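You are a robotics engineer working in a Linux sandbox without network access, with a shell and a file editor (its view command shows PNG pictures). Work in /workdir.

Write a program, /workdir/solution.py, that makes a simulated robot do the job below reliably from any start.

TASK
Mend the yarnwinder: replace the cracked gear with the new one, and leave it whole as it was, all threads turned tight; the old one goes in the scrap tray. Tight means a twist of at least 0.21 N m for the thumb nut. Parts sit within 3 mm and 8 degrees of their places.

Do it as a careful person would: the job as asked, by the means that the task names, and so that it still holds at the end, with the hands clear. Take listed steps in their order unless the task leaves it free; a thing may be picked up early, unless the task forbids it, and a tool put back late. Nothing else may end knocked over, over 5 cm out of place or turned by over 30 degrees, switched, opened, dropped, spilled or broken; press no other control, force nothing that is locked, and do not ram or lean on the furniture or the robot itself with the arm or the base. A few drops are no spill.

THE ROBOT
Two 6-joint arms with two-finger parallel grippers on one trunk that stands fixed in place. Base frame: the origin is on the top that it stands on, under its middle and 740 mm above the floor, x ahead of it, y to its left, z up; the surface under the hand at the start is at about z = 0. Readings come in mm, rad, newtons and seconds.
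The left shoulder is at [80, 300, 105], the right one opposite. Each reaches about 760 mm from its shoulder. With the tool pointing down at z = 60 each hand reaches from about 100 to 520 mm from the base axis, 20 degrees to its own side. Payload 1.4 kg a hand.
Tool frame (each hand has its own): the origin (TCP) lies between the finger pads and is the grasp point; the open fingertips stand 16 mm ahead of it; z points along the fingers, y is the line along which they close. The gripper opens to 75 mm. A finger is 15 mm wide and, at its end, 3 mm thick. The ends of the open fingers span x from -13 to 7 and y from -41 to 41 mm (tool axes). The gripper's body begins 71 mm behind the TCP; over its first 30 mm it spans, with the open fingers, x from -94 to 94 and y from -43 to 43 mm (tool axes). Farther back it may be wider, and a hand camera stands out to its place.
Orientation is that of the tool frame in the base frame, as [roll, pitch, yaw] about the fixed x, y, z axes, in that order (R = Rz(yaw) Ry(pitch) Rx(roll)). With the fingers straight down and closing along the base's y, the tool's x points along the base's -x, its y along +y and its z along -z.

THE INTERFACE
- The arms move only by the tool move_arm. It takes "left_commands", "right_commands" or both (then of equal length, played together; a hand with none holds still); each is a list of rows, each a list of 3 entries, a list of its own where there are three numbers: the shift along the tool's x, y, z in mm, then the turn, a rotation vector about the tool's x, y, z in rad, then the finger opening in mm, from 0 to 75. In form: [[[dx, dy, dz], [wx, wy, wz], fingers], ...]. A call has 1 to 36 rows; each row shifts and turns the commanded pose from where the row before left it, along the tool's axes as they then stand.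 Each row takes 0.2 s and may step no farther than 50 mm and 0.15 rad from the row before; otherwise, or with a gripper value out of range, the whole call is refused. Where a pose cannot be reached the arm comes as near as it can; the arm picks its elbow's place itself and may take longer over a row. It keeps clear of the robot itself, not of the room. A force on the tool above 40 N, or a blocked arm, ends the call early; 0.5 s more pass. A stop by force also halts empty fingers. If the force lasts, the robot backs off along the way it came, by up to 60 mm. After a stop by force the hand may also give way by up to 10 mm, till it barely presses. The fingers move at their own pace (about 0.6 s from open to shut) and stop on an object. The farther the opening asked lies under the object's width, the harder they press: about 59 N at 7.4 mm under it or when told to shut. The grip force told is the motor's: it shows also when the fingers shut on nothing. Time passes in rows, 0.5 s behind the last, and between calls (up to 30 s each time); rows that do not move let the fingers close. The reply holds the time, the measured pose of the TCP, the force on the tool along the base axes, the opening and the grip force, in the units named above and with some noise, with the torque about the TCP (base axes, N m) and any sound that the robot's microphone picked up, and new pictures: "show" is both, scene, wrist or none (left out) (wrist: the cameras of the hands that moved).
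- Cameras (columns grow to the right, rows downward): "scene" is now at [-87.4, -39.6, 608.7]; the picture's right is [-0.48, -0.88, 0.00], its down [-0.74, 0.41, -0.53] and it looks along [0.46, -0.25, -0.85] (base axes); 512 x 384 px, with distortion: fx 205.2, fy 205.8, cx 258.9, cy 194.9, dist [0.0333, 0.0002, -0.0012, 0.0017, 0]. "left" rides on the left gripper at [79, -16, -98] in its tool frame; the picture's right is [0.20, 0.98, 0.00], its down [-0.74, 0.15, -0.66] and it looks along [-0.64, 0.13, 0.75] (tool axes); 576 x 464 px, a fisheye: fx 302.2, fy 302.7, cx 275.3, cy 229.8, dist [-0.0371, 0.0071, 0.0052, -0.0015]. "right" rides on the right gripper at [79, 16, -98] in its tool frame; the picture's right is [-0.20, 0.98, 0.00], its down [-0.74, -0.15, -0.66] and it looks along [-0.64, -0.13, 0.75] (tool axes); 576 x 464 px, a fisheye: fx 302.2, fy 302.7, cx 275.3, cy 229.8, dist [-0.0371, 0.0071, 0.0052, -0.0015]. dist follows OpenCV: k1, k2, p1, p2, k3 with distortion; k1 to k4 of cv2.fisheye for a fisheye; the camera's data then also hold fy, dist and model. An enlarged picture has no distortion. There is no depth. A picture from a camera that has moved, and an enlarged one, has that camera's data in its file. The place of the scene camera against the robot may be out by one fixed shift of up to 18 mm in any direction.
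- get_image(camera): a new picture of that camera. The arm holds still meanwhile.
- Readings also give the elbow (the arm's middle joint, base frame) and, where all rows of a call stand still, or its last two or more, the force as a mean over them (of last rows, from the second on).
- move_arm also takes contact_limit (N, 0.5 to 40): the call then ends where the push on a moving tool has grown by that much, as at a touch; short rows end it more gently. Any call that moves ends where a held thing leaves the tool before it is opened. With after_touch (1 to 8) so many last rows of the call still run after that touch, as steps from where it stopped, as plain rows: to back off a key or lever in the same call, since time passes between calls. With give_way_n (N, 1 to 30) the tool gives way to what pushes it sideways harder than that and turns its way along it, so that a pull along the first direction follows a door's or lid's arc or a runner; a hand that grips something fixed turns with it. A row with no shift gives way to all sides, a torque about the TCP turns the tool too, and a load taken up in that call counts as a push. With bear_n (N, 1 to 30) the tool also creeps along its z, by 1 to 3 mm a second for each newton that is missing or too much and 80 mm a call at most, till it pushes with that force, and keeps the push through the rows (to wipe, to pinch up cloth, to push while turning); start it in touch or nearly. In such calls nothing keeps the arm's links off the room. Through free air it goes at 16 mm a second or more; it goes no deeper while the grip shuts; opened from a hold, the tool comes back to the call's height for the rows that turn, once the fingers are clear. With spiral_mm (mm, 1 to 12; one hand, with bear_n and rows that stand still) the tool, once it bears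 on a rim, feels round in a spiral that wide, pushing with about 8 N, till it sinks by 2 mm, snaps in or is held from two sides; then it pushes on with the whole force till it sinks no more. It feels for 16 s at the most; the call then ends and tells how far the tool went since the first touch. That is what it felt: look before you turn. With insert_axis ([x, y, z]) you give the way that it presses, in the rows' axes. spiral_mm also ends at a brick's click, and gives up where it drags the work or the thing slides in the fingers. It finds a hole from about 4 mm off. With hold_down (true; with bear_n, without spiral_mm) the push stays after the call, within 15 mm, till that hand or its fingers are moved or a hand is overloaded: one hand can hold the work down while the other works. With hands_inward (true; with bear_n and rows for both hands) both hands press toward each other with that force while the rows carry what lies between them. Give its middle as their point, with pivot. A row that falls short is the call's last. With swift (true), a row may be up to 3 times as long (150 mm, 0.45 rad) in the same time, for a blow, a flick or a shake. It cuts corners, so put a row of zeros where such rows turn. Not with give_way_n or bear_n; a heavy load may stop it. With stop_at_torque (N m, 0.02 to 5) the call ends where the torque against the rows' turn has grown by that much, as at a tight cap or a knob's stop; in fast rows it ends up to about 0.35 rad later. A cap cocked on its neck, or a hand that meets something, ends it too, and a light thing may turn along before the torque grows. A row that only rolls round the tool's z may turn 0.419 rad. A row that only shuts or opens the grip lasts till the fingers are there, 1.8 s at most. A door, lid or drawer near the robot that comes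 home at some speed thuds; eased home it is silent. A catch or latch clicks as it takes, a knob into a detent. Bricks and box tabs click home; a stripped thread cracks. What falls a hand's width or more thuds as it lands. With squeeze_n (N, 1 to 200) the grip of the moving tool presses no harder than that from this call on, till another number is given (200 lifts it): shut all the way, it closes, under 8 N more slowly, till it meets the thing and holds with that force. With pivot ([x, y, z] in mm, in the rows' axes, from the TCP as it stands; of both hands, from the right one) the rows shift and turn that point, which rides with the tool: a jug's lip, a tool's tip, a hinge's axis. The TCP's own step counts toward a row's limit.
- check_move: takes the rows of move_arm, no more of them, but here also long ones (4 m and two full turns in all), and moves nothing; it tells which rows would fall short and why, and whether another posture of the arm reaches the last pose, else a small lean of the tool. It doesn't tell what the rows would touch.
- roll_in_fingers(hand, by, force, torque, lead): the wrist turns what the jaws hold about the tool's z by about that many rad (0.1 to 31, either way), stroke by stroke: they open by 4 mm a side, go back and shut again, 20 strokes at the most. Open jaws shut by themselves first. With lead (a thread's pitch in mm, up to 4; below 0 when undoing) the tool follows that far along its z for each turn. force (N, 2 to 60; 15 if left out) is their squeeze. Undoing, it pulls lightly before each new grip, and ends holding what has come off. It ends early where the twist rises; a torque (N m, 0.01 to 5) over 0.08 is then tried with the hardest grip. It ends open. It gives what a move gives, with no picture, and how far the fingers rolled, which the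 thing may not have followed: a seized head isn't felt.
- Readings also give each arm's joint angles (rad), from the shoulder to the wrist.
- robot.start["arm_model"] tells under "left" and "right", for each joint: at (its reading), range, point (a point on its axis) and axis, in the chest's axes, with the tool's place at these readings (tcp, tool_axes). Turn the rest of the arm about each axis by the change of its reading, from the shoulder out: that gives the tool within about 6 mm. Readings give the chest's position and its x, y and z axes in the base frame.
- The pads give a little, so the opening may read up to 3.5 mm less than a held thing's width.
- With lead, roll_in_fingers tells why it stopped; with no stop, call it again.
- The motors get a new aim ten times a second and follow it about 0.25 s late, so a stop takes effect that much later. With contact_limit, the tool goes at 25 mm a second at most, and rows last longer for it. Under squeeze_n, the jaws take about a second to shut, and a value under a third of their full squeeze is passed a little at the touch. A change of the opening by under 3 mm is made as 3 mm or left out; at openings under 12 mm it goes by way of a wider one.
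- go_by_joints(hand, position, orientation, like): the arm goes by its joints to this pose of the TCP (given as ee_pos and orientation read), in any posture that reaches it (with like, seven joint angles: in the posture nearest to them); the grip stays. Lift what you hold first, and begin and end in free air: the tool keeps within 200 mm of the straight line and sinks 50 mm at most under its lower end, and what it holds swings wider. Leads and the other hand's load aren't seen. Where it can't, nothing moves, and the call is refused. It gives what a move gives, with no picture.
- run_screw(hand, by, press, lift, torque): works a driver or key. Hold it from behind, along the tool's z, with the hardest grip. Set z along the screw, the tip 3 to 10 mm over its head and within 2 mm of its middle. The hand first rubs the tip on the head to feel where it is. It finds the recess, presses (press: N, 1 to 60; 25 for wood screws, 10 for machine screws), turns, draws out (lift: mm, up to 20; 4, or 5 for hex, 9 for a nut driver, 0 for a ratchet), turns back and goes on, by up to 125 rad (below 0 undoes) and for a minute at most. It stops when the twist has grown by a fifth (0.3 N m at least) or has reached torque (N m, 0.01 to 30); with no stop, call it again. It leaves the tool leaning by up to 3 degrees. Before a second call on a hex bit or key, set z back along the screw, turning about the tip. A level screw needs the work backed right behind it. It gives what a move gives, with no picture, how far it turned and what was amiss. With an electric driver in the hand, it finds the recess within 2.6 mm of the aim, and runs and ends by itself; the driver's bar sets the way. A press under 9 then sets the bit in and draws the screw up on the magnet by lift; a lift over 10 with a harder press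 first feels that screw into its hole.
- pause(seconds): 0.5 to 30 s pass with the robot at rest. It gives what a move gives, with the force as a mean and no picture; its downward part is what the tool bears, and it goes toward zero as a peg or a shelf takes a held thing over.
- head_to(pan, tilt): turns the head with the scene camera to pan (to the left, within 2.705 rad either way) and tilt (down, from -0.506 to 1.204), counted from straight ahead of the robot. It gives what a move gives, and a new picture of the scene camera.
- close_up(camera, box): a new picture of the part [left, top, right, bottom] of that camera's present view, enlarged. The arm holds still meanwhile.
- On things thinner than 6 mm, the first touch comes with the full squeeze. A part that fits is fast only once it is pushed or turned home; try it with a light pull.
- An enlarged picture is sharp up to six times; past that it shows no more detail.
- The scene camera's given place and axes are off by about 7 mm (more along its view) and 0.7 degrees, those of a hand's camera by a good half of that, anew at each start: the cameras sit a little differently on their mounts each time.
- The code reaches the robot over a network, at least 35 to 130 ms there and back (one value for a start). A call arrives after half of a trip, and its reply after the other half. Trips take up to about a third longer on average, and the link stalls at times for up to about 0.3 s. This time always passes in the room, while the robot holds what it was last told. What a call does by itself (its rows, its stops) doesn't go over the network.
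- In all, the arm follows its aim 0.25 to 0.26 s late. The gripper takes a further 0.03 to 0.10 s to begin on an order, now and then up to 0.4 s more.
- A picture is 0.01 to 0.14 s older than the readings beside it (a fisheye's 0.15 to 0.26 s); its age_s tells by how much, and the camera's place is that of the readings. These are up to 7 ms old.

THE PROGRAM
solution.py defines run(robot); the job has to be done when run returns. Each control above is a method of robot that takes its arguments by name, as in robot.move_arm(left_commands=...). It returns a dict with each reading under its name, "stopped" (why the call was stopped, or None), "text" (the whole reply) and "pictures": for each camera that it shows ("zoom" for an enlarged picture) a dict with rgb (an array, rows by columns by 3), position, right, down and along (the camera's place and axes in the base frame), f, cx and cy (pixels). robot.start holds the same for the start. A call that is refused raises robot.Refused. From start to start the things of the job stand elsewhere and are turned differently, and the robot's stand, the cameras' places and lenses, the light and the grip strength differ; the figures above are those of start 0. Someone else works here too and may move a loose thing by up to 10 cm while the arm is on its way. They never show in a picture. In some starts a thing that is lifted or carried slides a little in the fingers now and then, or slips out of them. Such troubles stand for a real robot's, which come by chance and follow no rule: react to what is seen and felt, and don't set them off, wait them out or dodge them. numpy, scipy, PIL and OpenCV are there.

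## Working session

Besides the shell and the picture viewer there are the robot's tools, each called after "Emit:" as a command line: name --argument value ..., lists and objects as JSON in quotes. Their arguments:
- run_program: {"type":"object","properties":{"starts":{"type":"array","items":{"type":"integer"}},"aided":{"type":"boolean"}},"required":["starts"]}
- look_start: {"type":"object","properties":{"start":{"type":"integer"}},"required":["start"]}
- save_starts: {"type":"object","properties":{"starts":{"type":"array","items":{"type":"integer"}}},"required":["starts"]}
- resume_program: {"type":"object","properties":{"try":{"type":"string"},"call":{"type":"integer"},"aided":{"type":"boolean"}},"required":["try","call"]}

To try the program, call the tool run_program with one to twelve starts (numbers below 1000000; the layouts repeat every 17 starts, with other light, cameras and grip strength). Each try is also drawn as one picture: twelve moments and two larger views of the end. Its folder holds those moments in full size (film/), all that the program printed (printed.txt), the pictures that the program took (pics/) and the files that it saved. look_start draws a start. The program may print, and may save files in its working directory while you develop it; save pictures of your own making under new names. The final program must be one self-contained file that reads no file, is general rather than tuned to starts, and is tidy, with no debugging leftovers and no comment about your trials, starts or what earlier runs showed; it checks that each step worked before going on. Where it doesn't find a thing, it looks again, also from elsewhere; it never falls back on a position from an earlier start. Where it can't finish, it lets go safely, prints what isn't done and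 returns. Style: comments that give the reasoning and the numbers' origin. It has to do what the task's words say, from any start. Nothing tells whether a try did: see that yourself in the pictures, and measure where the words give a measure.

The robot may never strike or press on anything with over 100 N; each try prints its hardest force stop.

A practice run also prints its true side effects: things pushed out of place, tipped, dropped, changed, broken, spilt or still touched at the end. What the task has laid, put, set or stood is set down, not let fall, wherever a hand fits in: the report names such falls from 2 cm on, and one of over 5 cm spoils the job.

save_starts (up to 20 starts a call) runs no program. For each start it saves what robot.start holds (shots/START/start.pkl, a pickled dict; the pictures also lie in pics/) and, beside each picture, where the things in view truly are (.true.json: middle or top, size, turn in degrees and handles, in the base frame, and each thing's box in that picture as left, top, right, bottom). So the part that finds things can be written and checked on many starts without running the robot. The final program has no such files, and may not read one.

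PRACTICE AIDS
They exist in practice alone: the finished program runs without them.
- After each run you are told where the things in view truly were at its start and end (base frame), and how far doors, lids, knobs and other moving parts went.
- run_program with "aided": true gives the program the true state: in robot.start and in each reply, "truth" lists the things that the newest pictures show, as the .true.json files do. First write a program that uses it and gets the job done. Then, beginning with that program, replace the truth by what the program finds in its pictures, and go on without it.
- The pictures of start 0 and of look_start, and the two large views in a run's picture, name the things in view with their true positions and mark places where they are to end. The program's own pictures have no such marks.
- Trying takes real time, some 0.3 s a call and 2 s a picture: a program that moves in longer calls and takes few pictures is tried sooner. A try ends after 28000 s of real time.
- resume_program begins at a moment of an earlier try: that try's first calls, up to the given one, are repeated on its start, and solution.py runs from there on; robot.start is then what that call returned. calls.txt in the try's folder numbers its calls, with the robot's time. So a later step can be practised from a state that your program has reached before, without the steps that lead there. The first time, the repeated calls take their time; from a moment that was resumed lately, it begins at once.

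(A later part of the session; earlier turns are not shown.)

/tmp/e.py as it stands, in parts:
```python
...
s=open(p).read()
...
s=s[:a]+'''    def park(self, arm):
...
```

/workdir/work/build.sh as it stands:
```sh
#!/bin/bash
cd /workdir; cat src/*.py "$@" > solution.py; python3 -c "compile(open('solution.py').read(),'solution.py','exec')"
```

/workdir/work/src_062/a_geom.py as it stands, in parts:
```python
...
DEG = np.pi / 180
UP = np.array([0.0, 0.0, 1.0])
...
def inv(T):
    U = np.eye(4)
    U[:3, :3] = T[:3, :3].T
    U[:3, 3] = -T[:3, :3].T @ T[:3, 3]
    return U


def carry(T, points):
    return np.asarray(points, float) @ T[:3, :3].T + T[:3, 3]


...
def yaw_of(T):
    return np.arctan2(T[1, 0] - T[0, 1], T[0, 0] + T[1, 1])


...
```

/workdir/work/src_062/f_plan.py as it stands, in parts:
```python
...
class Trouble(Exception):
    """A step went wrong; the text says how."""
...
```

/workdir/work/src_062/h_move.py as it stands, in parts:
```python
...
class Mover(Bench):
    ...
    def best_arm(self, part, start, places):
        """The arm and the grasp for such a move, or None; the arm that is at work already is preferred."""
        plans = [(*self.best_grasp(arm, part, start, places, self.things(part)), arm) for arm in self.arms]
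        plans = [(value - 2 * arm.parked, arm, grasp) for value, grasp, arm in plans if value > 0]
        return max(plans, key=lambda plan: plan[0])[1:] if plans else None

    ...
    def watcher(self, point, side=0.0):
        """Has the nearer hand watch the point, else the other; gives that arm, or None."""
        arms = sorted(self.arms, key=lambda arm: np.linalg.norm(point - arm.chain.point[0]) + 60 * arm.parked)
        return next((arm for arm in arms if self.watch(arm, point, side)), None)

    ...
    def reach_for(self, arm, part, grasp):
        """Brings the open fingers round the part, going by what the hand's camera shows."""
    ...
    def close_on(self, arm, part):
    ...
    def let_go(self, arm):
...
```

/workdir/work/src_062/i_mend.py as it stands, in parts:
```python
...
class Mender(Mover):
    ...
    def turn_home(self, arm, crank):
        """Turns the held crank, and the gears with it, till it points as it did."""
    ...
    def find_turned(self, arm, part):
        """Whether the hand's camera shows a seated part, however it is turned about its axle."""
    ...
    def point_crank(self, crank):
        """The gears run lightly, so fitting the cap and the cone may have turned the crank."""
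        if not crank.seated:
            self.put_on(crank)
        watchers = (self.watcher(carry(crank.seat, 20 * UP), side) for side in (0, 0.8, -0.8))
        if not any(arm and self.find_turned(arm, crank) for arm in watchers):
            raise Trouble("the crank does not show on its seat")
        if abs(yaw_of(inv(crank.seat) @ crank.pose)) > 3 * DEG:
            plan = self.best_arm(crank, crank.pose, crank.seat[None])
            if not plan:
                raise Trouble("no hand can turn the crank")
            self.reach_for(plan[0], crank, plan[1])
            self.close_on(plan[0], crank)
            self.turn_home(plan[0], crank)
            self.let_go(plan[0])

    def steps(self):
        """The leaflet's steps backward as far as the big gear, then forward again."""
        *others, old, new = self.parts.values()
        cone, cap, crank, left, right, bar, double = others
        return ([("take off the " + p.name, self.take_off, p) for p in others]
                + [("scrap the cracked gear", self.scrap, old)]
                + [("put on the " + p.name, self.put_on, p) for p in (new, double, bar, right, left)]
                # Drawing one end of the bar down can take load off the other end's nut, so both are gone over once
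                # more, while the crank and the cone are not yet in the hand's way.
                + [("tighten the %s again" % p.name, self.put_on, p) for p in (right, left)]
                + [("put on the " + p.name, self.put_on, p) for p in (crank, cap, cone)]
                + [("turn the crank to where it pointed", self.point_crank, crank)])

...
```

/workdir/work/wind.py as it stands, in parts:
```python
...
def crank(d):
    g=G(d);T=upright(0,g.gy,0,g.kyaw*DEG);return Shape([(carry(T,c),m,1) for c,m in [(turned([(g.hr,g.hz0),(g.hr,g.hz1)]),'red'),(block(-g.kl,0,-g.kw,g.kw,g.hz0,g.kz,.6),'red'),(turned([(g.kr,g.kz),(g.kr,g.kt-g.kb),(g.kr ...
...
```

```bash
cd /workdir && python3 - <<'E'
p='src/i_mend.py';s=open(p).read()
a=s.index("        watchers = (self.watcher(carry(crank.seat");b=s.index("    def steps(self):")
new='''        # Let go, the crank may settle by 2 degrees on its hexagon, so each look asks less; the task allows 8.
        for allowed in (3, 4, 5, 6):
            watchers = (self.watcher(carry(crank.seat, 20 * UP), side) for side in (0, 0.8, -0.8))
            if not any(arm and self.find_turned(arm, crank) for arm in watchers):
                raise Trouble("the crank does not show on its seat")
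            if abs(yaw_of(inv(crank.seat) @ crank.pose)) < allowed * DEG:
                return
            for arm in self.arms:
                arm.tried.clear()
            plan = self.best_arm(crank, crank.pose, crank.seat[None])
            if not plan:
                raise Trouble("no hand can turn the crank")
            self.reach_for(plan[0], crank, plan[1])
            self.close_on(plan[0], crank)
            self.turn_home(plan[0], crank)
            self.let_go(plan[0])
        raise Trouble("the crank does not stay where it is turned to")

'''
open(p,'w').write(s[:a]+new+s[b:])
E
sed -n '/def point_crank/,/def steps/p' src/i_mend.py
```

```text
    def point_crank(self, crank):
        """The gears run lightly, so fitting the cap and the cone may have turned the crank."""
        if not crank.seated:
            self.put_on(crank)
        # Let go, the crank may settle by 2 degrees on its hexagon, so each look asks less; the task allows 8.
        for allowed in (3, 4, 5, 6):
            watchers = (self.watcher(carry(crank.seat, 20 * UP), side) for side in (0, 0.8, -0.8))
            if not any(arm and self.find_turned(arm, crank) for arm in watchers):
                raise Trouble("the crank does not show on its seat")
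            if abs(yaw_of(inv(crank.seat) @ crank.pose)) < allowed * DEG:
                return
            for arm in self.arms:
                arm.tried.clear()
            plan = self.best_arm(crank, crank.pose, crank.seat[None])
            if not plan:
                raise Trouble("no hand can turn the crank")
            self.reach_for(plan[0], crank, plan[1])
            self.close_on(plan[0], crank)
            self.turn_home(plan[0], crank)
            self.let_go(plan[0])
        raise Trouble("the crank does not stay where it is turned to")

    def steps(self):
```

```bash
cd /workdir && python3 - <<'E'
p='src/i_mend.py';s=open(p).read()
old=s[s.index("            for arm in self.arms:\n                arm.tried.clear()\n            plan = self.best_arm(crank"):s.index('        raise Trouble("the crank does not stay where')]
new='''            plan = self.best_arm(crank, crank.pose, crank.seat[None])
            if not plan:
                raise Trouble("no hand can turn the crank")
            arm, grasp = plan
            self.reach_for(arm, crank, grasp)
            self.close_on(arm, crank)
            self.turn_home(arm, crank)
            self.let_go(arm)
            arm.tried.clear()  # that grasp worked, and may be used again
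'''
open(p,'w').write(s.replace(old,new))
E
sed -n '/def point_crank/,/def steps/p' src/i_mend.py; work/build.sh && cp solution.py work/final_064.py && rm -rf work/src_064 && cp -r src work/src_064; awk 'length>120{print FNR}' solution.py; OMP_NUM_THREADS=1 timeout 300 python3 work/dry.py 1 0 10 5 | cut -c1-260
```

```text
    def point_crank(self, crank):
        """The gears run lightly, so fitting the cap and the cone may have turned the crank."""
        if not crank.seated:
            self.put_on(crank)
        # Let go, the crank may settle by 2 degrees on its hexagon, so each look asks less; the task allows 8.
        for allowed in (3, 4, 5, 6):
            watchers = (self.watcher(carry(crank.seat, 20 * UP), side) for side in (0, 0.8, -0.8))
            if not any(arm and self.find_turned(arm, crank) for arm in watchers):
                raise Trouble("the crank does not show on its seat")
            if abs(yaw_of(inv(crank.seat) @ crank.pose)) < allowed * DEG:
                return
            plan = self.best_arm(crank, crank.pose, crank.seat[None])
            if not plan:
                raise Trouble("no hand can turn the crank")
            arm, grasp = plan
            self.reach_for(arm, crank, grasp)
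            self.close_on(arm, crank)
            self.turn_home(arm, crank)
            self.let_go(arm)
            arm.tried.clear()  # that grasp worked, and may be used again
        raise Trouble("the crank does not stay where it is turned to")

    def steps(self):
0 coneR(127,-83) capR*(151,-167) cranR(260,-335,0) nutR(176,-491) nutR(176,-563) barR(212,120,-90) gearR(92,-515) carries 19 sim 834 cpu 26 route 14 []
10 coneR(223,-347) capR(223,71) cranR(79,95,0) nutR(235,119) nutR(139,-503) barL(151,72,-22) gearR(79,-563) carries 19 sim 928 cpu 31 route 20 []
5 coneR(308,-192) capR(140,83) cranL(308,239,0) nutL(308,311) nutR(140,-48) barL(212,35,0) gearR(140,23) carries 19 sim 875 cpu 24 route 15 []
```

```bash
cd /workdir && sed -n 120,179p src/a_geom.py; cat src/b_shape.py src/c_fit.py | grep -n "#\|\"\"\"" | cut -c1-150; grep -n "#\|\"\"\"" src/f_find.py | cut -c1-150
```

```text
    def project(self, P):
        """Pixels of points in the camera's frame."""
        k = self.dist
        if self.model == "fisheye":
            r = np.maximum(np.hypot(P[..., 0], P[..., 1]), 1e-9)
            a = np.minimum(np.arctan2(r, P[..., 2]), 1.3)
            a2 = a * a
            xy = P[..., :2] * (a * (1 + a2 * (k[0] + a2 * (k[1] + a2 * (k[2] + a2 * k[3])))) / r)[..., None]
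        else:
            xy = P[..., :2] / np.maximum(P[..., 2:], 1e-3)
            if self.model:
                x, y = xy[..., 0], xy[..., 1]
                r2 = x * x + y * y
                g = 1 + r2 * (k[0] + r2 * (k[1] + r2 * k[4]))
                xy = np.stack([x * g + 2 * k[2] * x * y + k[3] * (r2 + 2 * x * x),
                               y * g + k[2] * (r2 + 2 * y * y) + 2 * k[3] * x * y], -1)
        return xy * self.f + self.centre

    def rays(self, pixels):
        """Unit rays in the camera's frame."""
        xy = ((np.asarray(pixels, float) - self.centre) / self.f).reshape(-1, 1, 2)
        if self.model == "fisheye":
            xy = cv2.fisheye.undistortPoints(xy, np.eye(3), self.dist)
        elif self.model:
            xy = cv2.undistortPoints(xy, np.eye(3), self.dist)
        return unit(np.c_[xy.reshape(-1, 2), np.ones(len(xy))])

    def shows(self, P, margin=4):
        """Which points lie in the picture; a fisheye's is black beyond 62 degrees."""
        px = self.project(P)
        inside = ((px > margin) & (px < self.size - 1 - margin)).all(-1)
        return inside & (unit(P)[..., 2] > np.cos(60 * DEG))

    def box_round(self, P, margin, least, most):
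        """A square in the picture round these points, from least to most pixels out from its middle."""
        px = np.clip(self.project(P), 0, self.size)
        half = np.clip(np.ptp(px, axis=0).max() / 2 + margin, least, most)
        middle = np.clip((px.min(0) + px.max(0)) / 2, half, self.size - half)
        return [*(middle - half), *(middle + half)]

    def at(self, pixels, image=None):
        pixels = np.asarray(pixels, np.float32)
        flat = pixels.reshape(len(pixels), -1, 2)
        out = cv2.remap(self.rgb if image is None else image, flat, None, cv2.INTER_LINEAR,
                        borderMode=cv2.BORDER_REPLICATE)
        return out.reshape(pixels.shape[:-1] + (-1,))

    def darkness(self, T):
        """How much darker (log brightness) a spot 5 mm wide at T, in the camera's frame, is than a 14 mm ring."""
        angle, radius = np.meshgrid(np.arange(0, 360, 10) * DEG, [0.7, 1.5, 2.3, 6.3, 7, 7.7])
        points = np.stack([radius * np.cos(angle), radius * np.sin(angle), 0 * radius], -1)
        grey = self.at(self.project(carry(T, points)), cv2.GaussianBlur(np.log(self.rgb.mean(2) + DARK), (0, 0), 1.2))
        return np.percentile(grey[3:], 25) - grey[:3].mean()

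    def slopes(self, blur):
        """Slopes of the blurred log colour, along the rows and down the columns."""
        if blur not in self.blurred:
            image = cv2.GaussianBlur(np.log(self.rgb + DARK), (0, 0), blur)
            self.blurred[blur] = np.gradient(image, axis=1), np.gradient(image, axis=0)
        return self.blurred[blur]
3:# ---------------------------------------------------------------- shapes
5:# Typical RGB of each material. Only their ratios are used, so light and colour cast drop out.
13:# Log colour as two hue axes and brightness; shading changes brightness, so that counts less.
15:DARK = 12.0  # added before the logarithm, to keep the grain of dark pixels down
20:    """Corners of a convex lathe shape with the profile [(radius, z), ...]."""
26:    """Corners of a box with bevelled edges."""
36:    """One convex piece a tooth, from its corners (radius, half width, z)."""
42:    """Points all over a convex piece, about `spacing` apart."""
54:    """The upright cylinder or the box round a piece: middle, half sizes and rounding of the corners."""
63:    """A rigid thing made of convex pieces, with sample points along its edges.
69:    """
115:        """Points of the shape's shadow from above, 3 mm over its foot."""
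120:        """Signed distance of points (..., 3) from the bulk."""
130:        """Distance to the first piece along each ray (inf for none), and its material."""
149:    """Casts rays from the camera at things, a list of (shape, pose in the camera's frame).
152:    """
162:    """The edges that a picture should show of things[k], with the change of colour across each."""
168:        # An outline runs where one of an edge's two faces is turned to the camera and the other is not.
177:        # Rays 0.8 mm to either side of an edge tell what meets there.
189:        """Each edge point's pixel, its unit normal there, and the pixels per mm across it."""
195:        """How well slopes of log colour (edge, sample, colour) agree with the expected edges."""
199:        """How many pixels each edge moves across itself when the thing goes from T to U."""
204:        """For many poses of the thing near T at once: the summed edge strength under the outline."""
213:        """Searches reach pixels to both sides of each edge; keeps where the best edge lies."""
230:        """Distance in pixels from each edge point to the edge that match found for it."""
234:# ---------------------------------------------------------------- fitting shapes to pictures
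240:    """Covariance of a pose from its standard deviations (mm and degrees; one number or three)."""
245:    """Moves a rigid group of things until its outline lies on the edges in pictures from one viewpoint.
249:    """
268:        """Draws steps from the prior, then ever nearer to the best ones, and tries them on ever sharper edges."""
278:            # How far, in pixels, this round's steps scatter the edges.
294:        """Robust least squares; reaches are the search ranges in pixels of the first picture."""
311:            # An edge is good to 0.4 px and the model to 0.2 mm; errors are alike over some five points.
322:                # Blur and the model also make a whole outline some 0.3 mm too wide or narrow, which tells nothing.
333:        """The step's size in standard deviations of the prior."""
3:# ---------------------------------------------------------------- finding things whose place is not known
5:# Places at table height that the arms can work on.
7:# The leaflet's print in squares of 15 mm: "#" is inked, "." is bare.
9:    ".############ ..............",
11:    ". ..... .... # ....## ....# ",
12:    "..# ........................",
13:    ".#####   .#......#.. ####...",
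14:    ".. ########  .. ## . #####. ",
15:    "..... . #####..############ ",
16:    ". ....  .. ##  . # ##     # ",
17:    ". .... #.... # ....## ....# ",
18:    ". ##.... .................. ",
19:    ". #### .###  ... #.....  ...",
20:    ".##### .#####..###... ## ...",
21:    "... ## ... ## .#####  #### .",
22:    "  .... ......    ######     ",
23:    "......#..## .#..............",
24:    "....#....##### ...#########.",
25:    ". ### ..########..#########.",
26:    ". ####.... ##### .#########.",
27:    "... ## ..... ###..         .",
32:    """Upright poses at all these points, in all these directions."""
43:    """The best few poses that are not all alike."""
52:    """The topmost points of a group of (shape, pose) over these places, and their materials."""
59:    """Lowers poses till one of the points that go with them meets the table or a group of (shape, pose)."""
70:    """Points on a group of (shape, pose) as seen from above, their materials, and a ring round it on the table."""
82:    """What a camera shows now. camera is its true pose; known lists (shape, pose) of what may hide things."""
87:        self.glimpse = None  # where a thing seemed to be, though too little of it showed
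91:        # Colours are taken against the bare table's.
99:        # Where the table is too bright for the camera it has lost its hue, so the next brightest places stand in.
108:        """For each pixel, from 0 to 1. The cameras show colours 0.65 to 1.15 times as deep as COLOURS."""
113:            # Grain blurs the hue of dark things, and shading that of deep colours.
119:        """For each pose: an image's values at points that go with the pose; hidden ones count nothing."""
130:        """For each pose of the group: how far its colours show there, and not round it."""
135:        # The thing hides its ring at table height on the far side, and at its own height on the near side.
141:        """The 250 places on the table over which most of the shape's main colour shows, and least of it all round."""
150:        """Whether some of the thing's place is in view, and shows its colours."""
156:        """Fits the group near pose T. Gives the share of its outline that was found, and its pose."""
162:        # The thing has to lie in the picture, with more than half of its outline in plain view.
172:        """The green cone tells where it stands; the plate and the crank tell which way."""
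183:        """The sheet is as pale as the table, so it is told by its print, which is darkest in blue light."""
189:                      for m in "#.")
202:        """The pose of a thing, or None. Each guess gives ways to lie that look alike, and upright poses to try them in.
203:        What is not known to lie flat on the table may be some 8 degrees from the nearest guess."""
204:        # A hand's camera is less sure of where the table lies than the head's.
216:                # Most things land on their foot, so any other way to lie has to fit better.
```

Emit:
run_program --starts '[312,313,314,315,316,317,318,319,320,321,322,326]'

```text
start 312: the program ran to its end; ended at 1333 s after 722 calls; force stops 0; side effects: none; picture: runs/064_start312/film.png
truly, at the start (base frame, mm): new gear middle [214.0, 111.0, 32.0], turned 25.0 degrees; double gear middle [320.0, -179.0, 38.0], turned -87.0 degrees; bridge bar middle [320.0, -180.0, 62.0], turned -90.0 degrees; crank middle [303.0, -128.0, 91.0], turned -90.0 degrees; yarn cone middle [320.0, -225.0, 112.0], turned -101.0 degrees; thumb nut middle [320.0, -55.0, 74.0], turned -90.0 degrees; thumb nut middle [320.0, -305.0, 74.0], turned -90.0 degrees; axle cap middle [320.0, -128.0, 93.0], turned -90.0 degrees; cracked gear middle [320.0, -128.0, 52.0], turned -90.0 degrees; scrap top [360.0, -550.0, 4.0], turned -90.0 degrees; leaflet middle [509.0, -99.0, 133.0], turned -80.0 degrees; scrap tray middle [360.0, -550.0, 14.0], turned -90.0 degrees
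truly, at the end (base frame, mm): new gear middle [320.0, -128.0, 52.0], turned 26.0 degrees; double gear middle [320.0, -180.0, 38.0], turned -110.0 degrees; cone pinion middle [320.0, -225.0, 52.0], turned -15.0 degrees; bridge bar middle [320.0, -181.0, 61.0], turned -90.0 degrees; crank middle [303.0, -128.0, 91.0], turned -91.0 degrees; yarn cone middle [320.0, -225.0, 112.0], turned -132.0 degrees; thumb nut middle [320.0, -55.0, 74.0], turned -85.0 degrees; thumb nut middle [320.0, -305.0, 74.0], turned -100.0 degrees; axle cap middle [320.0, -128.0, 93.0], turned -90.0 degrees; cracked gear middle [362.0, -552.0, 36.0], turned -166.0 degrees; scrap top [360.0, -550.0, 4.0], turned -90.0 degrees; scrap tray middle [360.0, -550.0, 14.0], turned -90.0 degrees
Setback: the double gear is not where it was.
The yarnwinder is mended.

start 313: the program ran to its end; ended at 1457 s after 803 calls; force stops 0; side effects: none; picture: runs/064_start313/film.png
truly, at the start (base frame, mm): new gear middle [165.0, 120.0, 32.0], turned -33.0 degrees; double gear middle [220.0, -130.0, 38.0], turned -90.0 degrees; bridge bar middle [220.0, -130.0, 62.0], turned -90.0 degrees; crank middle [203.0, -78.0, 91.0], turned -90.0 degrees; yarn cone middle [220.0, -175.0, 112.0], turned -90.0 degrees; thumb nut middle [220.0, -5.0, 74.0], turned -90.0 degrees; thumb nut middle [220.0, -255.0, 74.0], turned -90.0 degrees; axle cap middle [220.0, -78.0, 93.0], turned -90.0 degrees; cracked gear middle [220.0, -78.0, 52.0], turned -90.0 degrees; scrap top [260.0, -500.0, 4.0], turned -90.0 degrees; scrap tray middle [260.0, -500.0, 14.0], turned -90.0 degrees; leaflet middle [451.0, -28.0, 133.0], turned -101.0 degrees
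truly, at the end (base frame, mm): new gear middle [220.0, -78.0, 52.0], turned -82.0 degrees; double gear middle [220.0, -129.0, 38.0], turned 1.0 degrees; bridge bar middle [220.0, -130.0, 61.0], turned -90.0 degrees; crank middle [204.0, -78.0, 91.0], turned -87.0 degrees; yarn cone middle [221.0, -176.0, 112.0], turned -77.0 degrees; thumb nut middle [220.0, -5.0, 74.0], turned -88.0 degrees; thumb nut middle [220.0, -255.0, 74.0], turned 107.0 degrees; axle cap middle [220.0, -78.0, 93.0], turned -89.0 degrees; cracked gear middle [263.0, -504.0, 36.0], turned -180.0 degrees; scrap top [260.0, -500.0, 4.0], turned -90.0 degrees; scrap tray middle [260.0, -500.0, 14.0], turned -90.0 degrees
Setback: the crank cannot be brought to its place as it is held.
The yarnwinder is mended.

start 314: the program ran to its end; ended at 1196 s after 688 calls; force stops 0; side effects: none; picture: runs/064_start314/film.png
truly, at the start (base frame, mm): new gear middle [325.0, 143.0, 32.0], turned -140.0 degrees; double gear middle [320.0, -130.0, 38.0], turned -90.0 degrees; bridge bar middle [320.0, -130.0, 62.0], turned -90.0 degrees; crank middle [303.0, -78.0, 91.0], turned -90.0 degrees; yarn cone middle [320.0, -175.0, 112.0], turned -90.0 degrees; thumb nut middle [320.0, -5.0, 74.0], turned -90.0 degrees; thumb nut middle [320.0, -255.0, 74.0], turned -90.0 degrees; axle cap middle [320.0, -78.0, 93.0], turned -90.0 degrees; cracked gear middle [320.0, -78.0, 52.0], turned -90.0 degrees; scrap top [360.0, -500.0, 4.0], turned -90.0 degrees; scrap tray middle [360.0, -500.0, 14.0], turned -90.0 degrees; leaflet middle [604.0, -22.0, 133.0], turned -99.0 degrees
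truly, at the end (base frame, mm): new gear middle [320.0, -78.0, 52.0], turned -152.0 degrees; double gear middle [320.0, -130.0, 38.0], turned -80.0 degrees; bridge bar middle [319.0, -131.0, 61.0], turned -90.0 degrees; crank middle [303.0, -78.0, 91.0], turned -91.0 degrees; yarn cone middle [320.0, -176.0, 112.0], turned -92.0 degrees; thumb nut middle [320.0, -5.0, 74.0], turned -178.0 degrees; thumb nut middle [320.0, -255.0, 74.0], turned -90.0 degrees; axle cap middle [320.0, -78.0, 93.0], turned -87.0 degrees; cracked gear middle [363.0, -503.0, 36.0], turned -166.0 degrees; scrap top [360.0, -500.0, 4.0], turned -90.0 degrees; scrap tray middle [360.0, -500.0, 14.0], turned -90.0 degrees
The yarnwinder is mended.

start 315: the program ran to its end; ended at 1300 s after 701 calls; force stops 0; side effects: none; picture: runs/064_start315/film.png
truly, at the start (base frame, mm): new gear middle [193.0, 217.0, 32.0], turned 48.0 degrees; double gear middle [320.0, -80.0, 38.0], turned -90.0 degrees; bridge bar middle [320.0, -80.0, 62.0], turned -90.0 degrees; crank middle [303.0, -28.0, 91.0], turned -90.0 degrees; yarn cone middle [320.0, -125.0, 112.0], turned -90.0 degrees; thumb nut middle [320.0, 45.0, 74.0], turned -90.0 degrees; thumb nut middle [320.0, -205.0, 74.0], turned -90.0 degrees; axle cap middle [320.0, -28.0, 93.0], turned -90.0 degrees; cracked gear middle [320.0, -28.0, 52.0], turned -90.0 degrees; scrap top [360.0, -450.0, 4.0], turned -90.0 degrees; scrap tray middle [360.0, -450.0, 14.0], turned -90.0 degrees; leaflet middle [587.0, -1.0, 133.0], turned -94.0 degrees
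truly, at the end (base frame, mm): new gear middle [320.0, -28.0, 52.0], turned -31.0 degrees; double gear middle [320.0, -80.0, 38.0], turned -117.0 degrees; cone pinion middle [320.0, -125.0, 52.0], turned -37.0 degrees; bridge bar middle [320.0, -79.0, 61.0], turned -90.0 degrees; crank middle [303.0, -28.0, 91.0], turned -90.0 degrees; yarn cone middle [320.0, -125.0, 112.0], turned -93.0 degrees; thumb nut middle [320.0, 45.0, 74.0], turned -59.0 degrees; thumb nut middle [320.0, -205.0, 74.0], turned -88.0 degrees; axle cap middle [320.0, -28.0, 93.0], turned -90.0 degrees; cracked gear middle [364.0, -454.0, 36.0], turned -149.0 degrees; scrap top [360.0, -450.0, 4.0], turned -90.0 degrees; scrap tray middle [360.0, -450.0, 14.0], turned -90.0 degrees
The yarnwinder is mended.

start 316: the program ran to its end; ended at 1464 s after 828 calls; force stops 0; side effects: none; picture: runs/064_start316/film.png
truly, at the start (base frame, mm): new gear middle [91.0, -135.0, 32.0], turned -50.0 degrees; double gear middle [220.0, -130.0, 38.0], turned -90.0 degrees; bridge bar middle [220.0, -130.0, 62.0], turned -90.0 degrees; crank middle [203.0, -78.0, 91.0], turned -90.0 degrees; yarn cone middle [220.0, -175.0, 112.0], turned -90.0 degrees; thumb nut middle [220.0, -5.0, 74.0], turned -90.0 degrees; thumb nut middle [220.0, -255.0, 74.0], turned -90.0 degrees; axle cap middle [220.0, -78.0, 93.0], turned -90.0 degrees; cracked gear middle [220.0, -78.0, 52.0], turned -90.0 degrees; scrap top [260.0, -500.0, 4.0], turned -90.0 degrees; leaflet middle [411.0, -104.0, 133.0], turned -88.0 degrees; scrap tray middle [260.0, -500.0, 14.0], turned -90.0 degrees
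truly, at the end (base frame, mm): new gear middle [220.0, -78.0, 52.0], turned -35.0 degrees; double gear middle [220.0, -130.0, 38.0], turned -106.0 degrees; cone pinion middle [220.0, -175.0, 52.0], turned -65.0 degrees; bridge bar middle [220.0, -129.0, 61.0], turned -90.0 degrees; crank middle [203.0, -77.0, 91.0], turned -93.0 degrees; yarn cone middle [220.0, -175.0, 112.0], turned -70.0 degrees; thumb nut middle [220.0, -5.0, 74.0], turned -60.0 degrees; thumb nut middle [220.0, -255.0, 74.0], turned 145.0 degrees; axle cap middle [220.0, -78.0, 93.0], turned -60.0 degrees; cracked gear middle [263.0, -502.0, 36.0], turned -180.0 degrees; scrap top [260.0, -500.0, 4.0], turned -90.0 degrees; scrap tray middle [260.0, -500.0, 14.0], turned -90.0 degrees; leaflet middle [411.0, -104.0, 133.0], turned -88.0 degrees
The yarnwinder is mended.

start 317: the program ran to its end; ended at 1530 s after 851 calls; force stops 0; side effects: none; picture: runs/064_start317/film.png
truly, at the start (base frame, mm): new gear middle [238.0, 146.0, 32.0], turned -118.0 degrees; double gear middle [220.0, -80.0, 38.0], turned -90.0 degrees; bridge bar middle [220.0, -80.0, 62.0], turned -90.0 degrees; crank middle [203.0, -28.0, 91.0], turned -90.0 degrees; yarn cone middle [220.0, -125.0, 112.0], turned -90.0 degrees; thumb nut middle [220.0, 45.0, 74.0], turned -90.0 degrees; thumb nut middle [220.0, -205.0, 74.0], turned -90.0 degrees; axle cap middle [220.0, -28.0, 93.0], turned -90.0 degrees; cracked gear middle [220.0, -28.0, 52.0], turned -90.0 degrees; scrap top [260.0, -450.0, 4.0], turned -90.0 degrees; scrap tray middle [260.0, -450.0, 14.0], turned -90.0 degrees; leaflet middle [495.0, -39.0, 133.0], turned -102.0 degrees
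truly, at the end (base frame, mm): new gear middle [220.0, -28.0, 52.0], turned -92.0 degrees; double gear middle [220.0, -80.0, 38.0], turned -46.0 degrees; cone pinion middle [220.0, -125.0, 52.0], turned -148.0 degrees; bridge bar middle [220.0, -81.0, 61.0], turned -90.0 degrees; crank middle [203.0, -28.0, 91.0], turned -92.0 degrees; yarn cone middle [220.0, -125.0, 112.0], turned -90.0 degrees; thumb nut middle [220.0, 45.0, 74.0], turned 136.0 degrees; thumb nut middle [220.0, -205.0, 74.0], turned -172.0 degrees; axle cap middle [220.0, -28.0, 93.0], turned -92.0 degrees; cracked gear middle [265.0, -453.0, 36.0], turned 180.0 degrees; scrap top [260.0, -450.0, 4.0], turned -90.0 degrees; scrap tray middle [260.0, -450.0, 14.0], turned -90.0 degrees
Setback: something has been moved.
Setback: something has been moved.
Setback: the double gear is not where it was.
The yarnwinder is mended.

start 318: the program ran to its end; ended at 1246 s after 721 calls; force stops 0; side effects: none; picture: runs/064_start318/film.png
truly, at the start (base frame, mm): new gear middle [282.0, -3.0, 32.0], turned 10.0 degrees; double gear middle [320.0, -230.0, 38.0], turned -90.0 degrees; bridge bar middle [320.0, -230.0, 62.0], turned -90.0 degrees; crank middle [303.0, -178.0, 91.0], turned -90.0 degrees; yarn cone middle [320.0, -275.0, 112.0], turned -90.0 degrees; thumb nut middle [320.0, -105.0, 74.0], turned -90.0 degrees; thumb nut middle [320.0, -355.0, 74.0], turned -90.0 degrees; axle cap middle [320.0, -178.0, 93.0], turned -90.0 degrees; cracked gear middle [320.0, -178.0, 52.0], turned -90.0 degrees; scrap top [360.0, -600.0, 4.0], turned -90.0 degrees; leaflet middle [565.0, -285.0, 133.0], turned -91.0 degrees; scrap tray middle [360.0, -600.0, 14.0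], turned -90.0 degrees
truly, at the end (base frame, mm): new gear middle [320.0, -178.0, 52.0], turned -31.0 degrees; double gear middle [320.0, -229.0, 38.0], turned -53.0 degrees; cone pinion middle [320.0, -275.0, 52.0], turned -168.0 degrees; bridge bar middle [320.0, -230.0, 61.0], turned -90.0 degrees; crank middle [303.0, -178.0, 91.0], turned -91.0 degrees; yarn cone middle [319.0, -275.0, 112.0], turned -108.0 degrees; thumb nut middle [320.0, -105.0, 74.0], turned -93.0 degrees; thumb nut middle [320.0, -355.0, 74.0], turned -58.0 degrees; axle cap middle [320.0, -178.0, 93.0], turned -118.0 degrees; cracked gear middle [363.0, -600.0, 36.0], turned -152.0 degrees; scrap top [360.0, -600.0, 4.0], turned -90.0 degrees; scrap tray middle [360.0, -600.0, 14.0], turned -90.0 degrees; leaflet middle [565.0, -285.0, 133.0], turned -91.0 degrees
Setback: the crank is not where it was.
The yarnwinder is mended.

start 319: the program ran to its end; ended at 1372 s after 750 calls; force stops 1, the hardest at 46 N; side effects: none; picture: runs/064_start319/film.png
truly, at the start (base frame, mm): new gear middle [126.0, 46.0, 32.0], turned -71.0 degrees; double gear middle [270.0, -130.0, 38.0], turned -90.0 degrees; bridge bar middle [270.0, -130.0, 62.0], turned -90.0 degrees; crank middle [253.0, -78.0, 91.0], turned -90.0 degrees; yarn cone middle [270.0, -175.0, 112.0], turned -90.0 degrees; thumb nut middle [270.0, -5.0, 74.0], turned -90.0 degrees; thumb nut middle [270.0, -255.0, 74.0], turned -90.0 degrees; axle cap middle [270.0, -78.0, 93.0], turned -90.0 degrees; cracked gear middle [270.0, -78.0, 52.0], turned -90.0 degrees; scrap top [310.0, -500.0, 4.0], turned -90.0 degrees; leaflet middle [456.0, -144.0, 133.0], turned -98.0 degrees; scrap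 tray middle [310.0, -500.0, 14.0], turned -90.0 degrees
truly, at the end (base frame, mm): new gear middle [270.0, -78.0, 52.0], turned -146.0 degrees; double gear middle [270.0, -130.0, 38.0], turned -36.0 degrees; bridge bar middle [270.0, -130.0, 61.0], turned -90.0 degrees; crank middle [253.0, -78.0, 91.0], turned -89.0 degrees; yarn cone middle [270.0, -176.0, 112.0], turned -126.0 degrees; thumb nut middle [270.0, -5.0, 74.0], turned -61.0 degrees; thumb nut middle [270.0, -255.0, 74.0], turned -89.0 degrees; axle cap middle [270.0, -78.0, 93.0], turned -91.0 degrees; cracked gear middle [310.0, -505.0, 36.0], turned -179.0 degrees; scrap top [310.0, -500.0, 4.0], turned -90.0 degrees; scrap tray middle [310.0, -500.0, 14.0], turned -90.0 degrees; leaflet middle [456.0, -144.0, 133.0], turned -98.0 degrees
Setback: the crank slipped out of the fingers.
Setback: the crank could not be stood up in one go.
The yarnwinder is mended.

start 320: the program ran to its end; ended at 1318 s after 748 calls; force stops 0; side effects: none; picture: runs/064_start320/film.png
truly, at the start (base frame, mm): new gear middle [234.0, 170.0, 32.0], turned 84.0 degrees; double gear middle [270.0, -130.0, 38.0], turned -90.0 degrees; bridge bar middle [270.0, -130.0, 62.0], turned -90.0 degrees; crank middle [253.0, -78.0, 91.0], turned -90.0 degrees; yarn cone middle [270.0, -175.0, 112.0], turned -90.0 degrees; thumb nut middle [270.0, -5.0, 74.0], turned -90.0 degrees; thumb nut middle [270.0, -255.0, 74.0], turned -90.0 degrees; axle cap middle [270.0, -78.0, 93.0], turned -90.0 degrees; cracked gear middle [270.0, -78.0, 52.0], turned -90.0 degrees; scrap top [310.0, -500.0, 4.0], turned -90.0 degrees; leaflet middle [485.0, -81.0, 133.0], turned -86.0 degrees; scrap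 tray middle [310.0, -500.0, 14.0], turned -90.0 degrees
truly, at the end (base frame, mm): new gear middle [270.0, -78.0, 52.0], turned 34.0 degrees; double gear middle [270.0, -130.0, 38.0], turned -36.0 degrees; cone pinion middle [270.0, -175.0, 52.0], turned 166.0 degrees; bridge bar middle [270.0, -129.0, 61.0], turned -90.0 degrees; crank middle [253.0, -78.0, 91.0], turned -89.0 degrees; yarn cone middle [270.0, -175.0, 112.0], turned -77.0 degrees; thumb nut middle [270.0, -5.0, 74.0], turned -129.0 degrees; thumb nut middle [270.0, -255.0, 74.0], turned -99.0 degrees; axle cap middle [270.0, -78.0, 93.0], turned -120.0 degrees; cracked gear middle [313.0, -504.0, 36.0], turned 180.0 degrees; scrap top [310.0, -500.0, 4.0], turned -90.0 degrees; scrap tray middle [310.0, -500.0, 14.0], turned -90.0 degrees
Setback: the left nut slipped out of the fingers.
The yarnwinder is mended.

start 321: the program ran to its end; ended at 1375 s after 754 calls; force stops 0; side effects: none; picture: runs/064_start321/film.png
truly, at the start (base frame, mm): new gear middle [377.0, 291.0, 32.0], turned 156.0 degrees; double gear middle [320.0, -30.0, 38.0], turned -90.0 degrees; bridge bar middle [320.0, -30.0, 62.0], turned -90.0 degrees; crank middle [303.0, 22.0, 91.0], turned -90.0 degrees; yarn cone middle [320.0, -75.0, 112.0], turned -90.0 degrees; thumb nut middle [320.0, 95.0, 74.0], turned -90.0 degrees; thumb nut middle [320.0, -155.0, 74.0], turned -90.0 degrees; axle cap middle [320.0, 22.0, 93.0], turned -90.0 degrees; cracked gear middle [320.0, 22.0, 52.0], turned -90.0 degrees; scrap top [360.0, -400.0, 4.0], turned -90.0 degrees; scrap tray middle [360.0, -400.0, 14.0], turned -90.0 degrees; leaflet middle [527.0, -68.0, 133.0], turned -95.0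 degrees
truly, at the end (base frame, mm): new gear middle [320.0, 22.0, 52.0], turned 148.0 degrees; double gear middle [320.0, -30.0, 38.0], turned -150.0 degrees; bridge bar middle [320.0, -31.0, 61.0], turned -90.0 degrees; crank middle [303.0, 22.0, 91.0], turned -91.0 degrees; yarn cone middle [320.0, -76.0, 112.0], turned -92.0 degrees; thumb nut middle [320.0, 95.0, 74.0], turned -115.0 degrees; thumb nut middle [320.0, -155.0, 74.0], turned -58.0 degrees; axle cap middle [320.0, 22.0, 93.0], turned -90.0 degrees; cracked gear middle [371.0, -401.0, 36.0], turned -151.0 degrees; scrap top [360.0, -400.0, 4.0], turned -90.0 degrees; scrap tray middle [360.0, -400.0, 14.0], turned -90.0 degrees
Setback: the left nut is not where it was.
The yarnwinder is mended.

start 322: the program ran to its end; ended at 1339 s after 689 calls; force stops 0; side effects: none; picture: runs/064_start322/film.png
truly, at the start (base frame, mm): new gear middle [350.0, 274.0, 32.0], turned -175.0 degrees; double gear middle [320.0, 20.0, 38.0], turned -90.0 degrees; bridge bar middle [320.0, 20.0, 62.0], turned -90.0 degrees; crank middle [303.0, 72.0, 91.0], turned -90.0 degrees; yarn cone middle [320.0, -25.0, 112.0], turned -90.0 degrees; thumb nut middle [320.0, 145.0, 74.0], turned -90.0 degrees; thumb nut middle [320.0, -105.0, 74.0], turned -90.0 degrees; axle cap middle [320.0, 72.0, 93.0], turned -90.0 degrees; cracked gear middle [320.0, 72.0, 52.0], turned -90.0 degrees; scrap top [360.0, -350.0, 4.0], turned -90.0 degrees; scrap tray middle [360.0, -350.0, 14.0], turned -90.0 degrees; leaflet middle [571.0, 135.0, 133.0], turned -72.0 degrees
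truly, at the end (base frame, mm): new gear middle [320.0, 72.0, 52.0], turned 149.0 degrees; double gear middle [320.0, 20.0, 38.0], turned 166.0 degrees; cone pinion middle [320.0, -25.0, 52.0], turned -94.0 degrees; bridge bar middle [319.0, 21.0, 61.0], turned -90.0 degrees; crank middle [303.0, 73.0, 91.0], turned -91.0 degrees; yarn cone middle [320.0, -25.0, 112.0], turned -92.0 degrees; thumb nut middle [320.0, 145.0, 74.0], turned -60.0 degrees; thumb nut middle [320.0, -105.0, 74.0], turned -45.0 degrees; axle cap middle [320.0, 72.0, 93.0], turned 30.0 degrees; cracked gear middle [368.0, -350.0, 36.0], turned -150.0 degrees; scrap top [360.0, -350.0, 4.0], turned -90.0 degrees; scrap tray middle [360.0, -350.0, 14.0], turned -90.0 degrees
The yarnwinder is mended.

start 326: the program ran to its end; ended at 1270 s after 695 calls; force stops 0; side effects: none; picture: runs/064_start326/film.png
truly, at the start (base frame, mm): new gear middle [360.0, 94.0, 32.0], turned -80.0 degrees; double gear middle [320.0, -179.0, 38.0], turned -85.0 degrees; bridge bar middle [320.0, -180.0, 62.0], turned -90.0 degrees; crank middle [303.0, -128.0, 91.0], turned -90.0 degrees; yarn cone middle [320.0, -225.0, 112.0], turned -106.0 degrees; thumb nut middle [320.0, -55.0, 74.0], turned -90.0 degrees; thumb nut middle [320.0, -305.0, 74.0], turned -90.0 degrees; axle cap middle [320.0, -128.0, 93.0], turned -90.0 degrees; cracked gear middle [320.0, -128.0, 52.0], turned -90.0 degrees; scrap top [360.0, -550.0, 4.0], turned -90.0 degrees; scrap tray middle [360.0, -550.0, 14.0], turned -90.0 degrees; leaflet middle [599.0, -55.0, 133.0], turned -99.0 degrees
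truly, at the end (base frame, mm): new gear middle [320.0, -128.0, 52.0], turned -95.0 degrees; double gear middle [320.0, -180.0, 38.0], turned -75.0 degrees; cone pinion middle [320.0, -225.0, 52.0], turned -81.0 degrees; bridge bar middle [319.0, -179.0, 61.0], turned -90.0 degrees; crank middle [303.0, -127.0, 91.0], turned -93.0 degrees; yarn cone middle [320.0, -226.0, 112.0], turned -79.0 degrees; thumb nut middle [320.0, -55.0, 74.0], turned -87.0 degrees; thumb nut middle [320.0, -305.0, 74.0], turned -88.0 degrees; axle cap middle [320.0, -128.0, 93.0], turned -89.0 degrees; cracked gear middle [365.0, -554.0, 36.0], turned -152.0 degrees; scrap top [360.0, -550.0, 4.0], turned -90.0 degrees; scrap tray middle [360.0, -550.0, 14.0], turned -90.0 degrees
Setback: the bridge bar slipped out of the fingers.
Setback: the bridge bar slipped out of the fingers.
The yarnwinder is mended.
```

```bash
cd /workdir; cmp solution.py work/final_064.py && cmp solution.py runs/064_start319/solution.py && echo same; cat runs/064_start319/printed.txt; grep -v "move_arm$\|get_image$\|close_up$\|head_to$" runs/064_start319/calls.txt | head -40; wc -l runs/064_start3*/calls.txt; cat work/endprobe.sh
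```

```text
same
Setback: the crank slipped out of the fingers.
Setback: the crank could not be stood up in one go.
The yarnwinder is mended.
   722 runs/064_start312/calls.txt
   803 runs/064_start313/calls.txt
   688 runs/064_start314/calls.txt
   701 runs/064_start315/calls.txt
   828 runs/064_start316/calls.txt
   851 runs/064_start317/calls.txt
   721 runs/064_start318/calls.txt
   750 runs/064_start319/calls.txt
   748 runs/064_start320/calls.txt
   754 runs/064_start321/calls.txt
   689 runs/064_start322/calls.txt
   695 runs/064_start326/calls.txt
  8950 total
# endprobe.sh START : builds a probe for the end of a finished try (fresh survey, then undo torque of both nuts)
cat > /workdir/work/ex12.py <<P
KEEP=False
def nut_yaw(nut):
    return min([t for t in LASTTRUTH if t['name']=='thumb nut'],key=lambda t:abs(t['centre'][1]-nut.seat[1,3]))['yaw']
def strokes(job,nut):
    best=(0,)
    for arm in job.arms:
        yaws=arm.bearing(nut.seat[:3,3])+np.arange(-105,106,5)*DEG
        rating=job.rate(arm,nut.wide,np.array([job.at_nut(nut,y,0) for y in yaws]),nut.rise(nut.seat),job.things(nut))
        for k in range(len(yaws)-5):
            if rating[k:k+6].min()>best[0]: best=rating[k:k+6].min(),arm,yaws[k],yaws[k+5]
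    return best[1:]
@guarded
def run(robot):
    global ROBOT,JOB
    ROBOT=Logged(robot);start=pickle.load(open('/workdir/shots/$1/start.pkl','rb'))
    start.update(ROBOT.pause(seconds=0.5));start['pictures']={c:ROBOT.get_image(camera=c)['pictures'][c] for c in ('left','right','scene')}
    start['truth']=LASTTRUTH;ROBOT.start=start;job=JOB=Mender(ROBOT)
    job.find_winder();job.find_leaflet()
    job.tray=Thing('scrap tray',TRAY,job.base.pose@upright(40,-370))
    for a in job.arms: a.parked=True
    for arm in job.arms[::-1]:
        job.calibrate(arm);any(job.watch(arm,carry(job.base.pose,40*UP),s) and job.calibrate(arm) and job.look(arm) for s in (0,.4,-.4))
    for name in ('right nut','left nut'):
        nut=job.parts[name];arm,first,last=strokes(job,nut);job.straddle(arm,nut,first,last,0)
        b=nut_yaw(nut);arm.grip(nut.width-7,squeeze_n=200);out=[]
        for k in range(30):
            arm.shift([0,0,0,0,0,1.5*DEG],rest=3);d=wrap(nut_yaw(nut)-b,360);out.append((d,-arm.moment[2]))
            if d>21: break
        arm.grip(nut.wide);job.steer(arm,[job.at_nut(nut,hand_yaw(arm.tool),26)],10)
        print(name,arm.side,'yaw',b,'peak %.2f free %.2f'%(max(m for d,m in out),np.mean([m for d,m in out[-3:]])),' '.join('%d:%.2f'%o for o in out))
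P
/workdir/work/build.sh work/dev.py work/ex12.py
```

View /workdir/runs/064_start319/film.png

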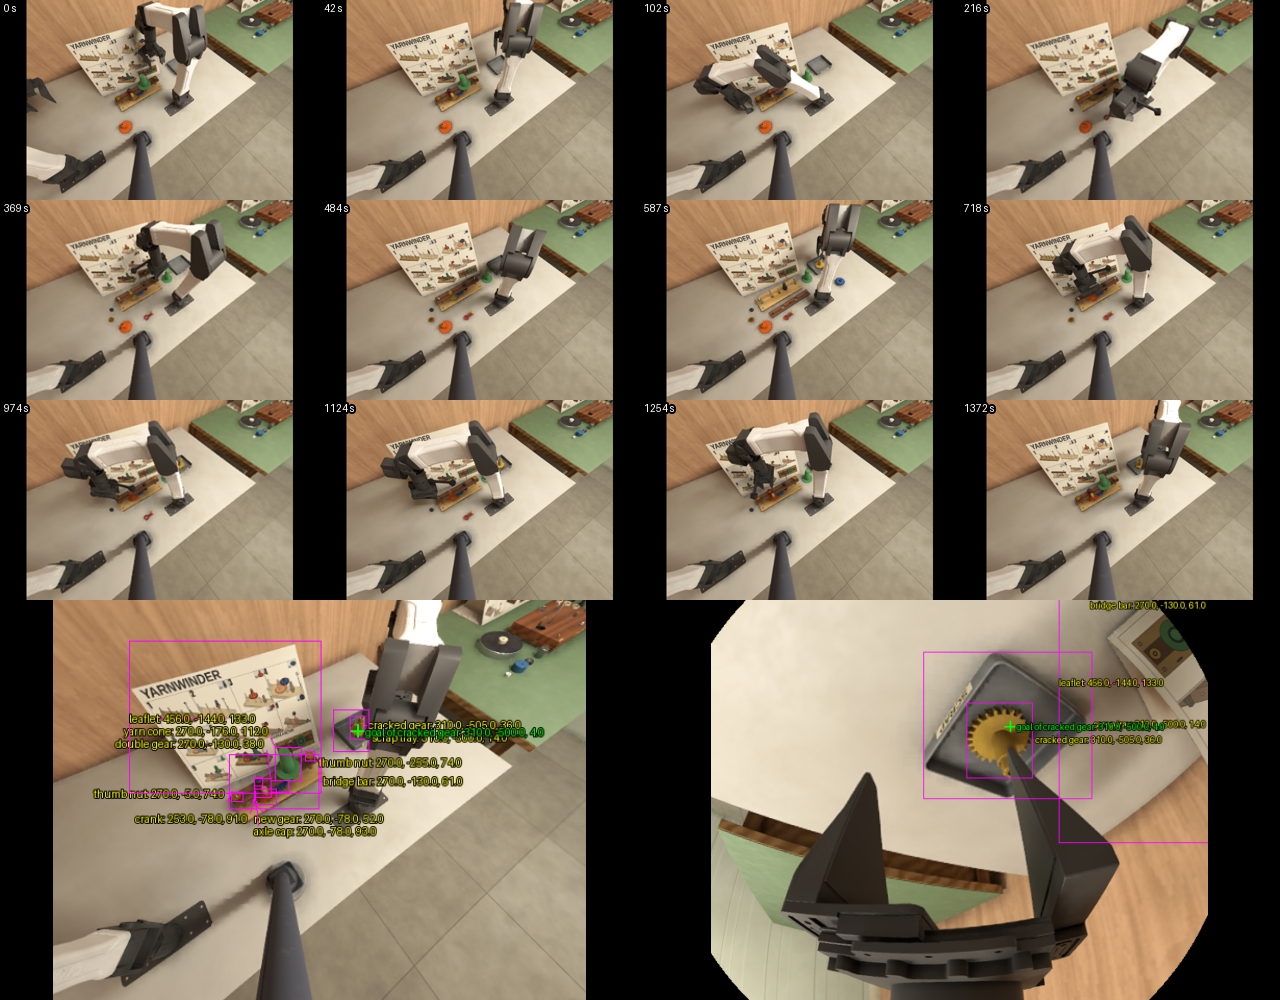

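```bash
cd /workdir && cmp solution.py work/final_064.py && echo SAME && wc -l solution.py && python3 -m py_compile solution.py && echo COMPILES && grep -n -i -E "truth|open\(|pickle|np\.load|imwrite|\.save\(" solution.py; cat work/endprobe.sh; ls -d tries/* 2>/dev/null | tail -15; ls
```

```text
SAME
2458 solution.py
COMPILES
# endprobe.sh START : builds a probe for the end of a finished try (fresh survey, then undo torque of both nuts)
cat > /workdir/work/ex12.py <<P
KEEP=False
def nut_yaw(nut):
    return min([t for t in LASTTRUTH if t['name']=='thumb nut'],key=lambda t:abs(t['centre'][1]-nut.seat[1,3]))['yaw']
def strokes(job,nut):
    best=(0,)
    for arm in job.arms:
        yaws=arm.bearing(nut.seat[:3,3])+np.arange(-105,106,5)*DEG
        rating=job.rate(arm,nut.wide,np.array([job.at_nut(nut,y,0) for y in yaws]),nut.rise(nut.seat),job.things(nut))
        for k in range(len(yaws)-5):
            if rating[k:k+6].min()>best[0]: best=rating[k:k+6].min(),arm,yaws[k],yaws[k+5]
    return best[1:]
@guarded
def run(robot):
    global ROBOT,JOB
    ROBOT=Logged(robot);start=pickle.load(open('/workdir/shots/$1/start.pkl','rb'))
    start.update(ROBOT.pause(seconds=0.5));start['pictures']={c:ROBOT.get_image(camera=c)['pictures'][c] for c in ('left','right','scene')}
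    start['truth']=LASTTRUTH;ROBOT.start=start;job=JOB=Mender(ROBOT)
    job.find_winder();job.find_leaflet()
    job.tray=Thing('scrap tray',TRAY,job.base.pose@upright(40,-370))
    for a in job.arms: a.parked=True
    for arm in job.arms[::-1]:
        job.calibrate(arm);any(job.watch(arm,carry(job.base.pose,40*UP),s) and job.calibrate(arm) and job.look(arm) for s in (0,.4,-.4))
    for name in ('right nut','left nut'):
        nut=job.parts[name];arm,first,last=strokes(job,nut);job.straddle(arm,nut,first,last,0)
        b=nut_yaw(nut);arm.grip(nut.width-7,squeeze_n=200);out=[]
        for k in range(30):
            arm.shift([0,0,0,0,0,1.5*DEG],rest=3);d=wrap(nut_yaw(nut)-b,360);out.append((d,-arm.moment[2]))
            if d>21: break
        arm.grip(nut.wide);job.steer(arm,[job.at_nut(nut,hand_yaw(arm.tool),26)],10)
        print(name,arm.side,'yaw',b,'peak %.2f free %.2f'%(max(m for d,m in out),np.mean([m for d,m in out[-3:]])),' '.join('%d:%.2f'%o for o in out))
P
/workdir/work/build.sh work/dev.py work/ex12.py
__pycache__
pics
runs
shots
solution.py
src
start0
work
```

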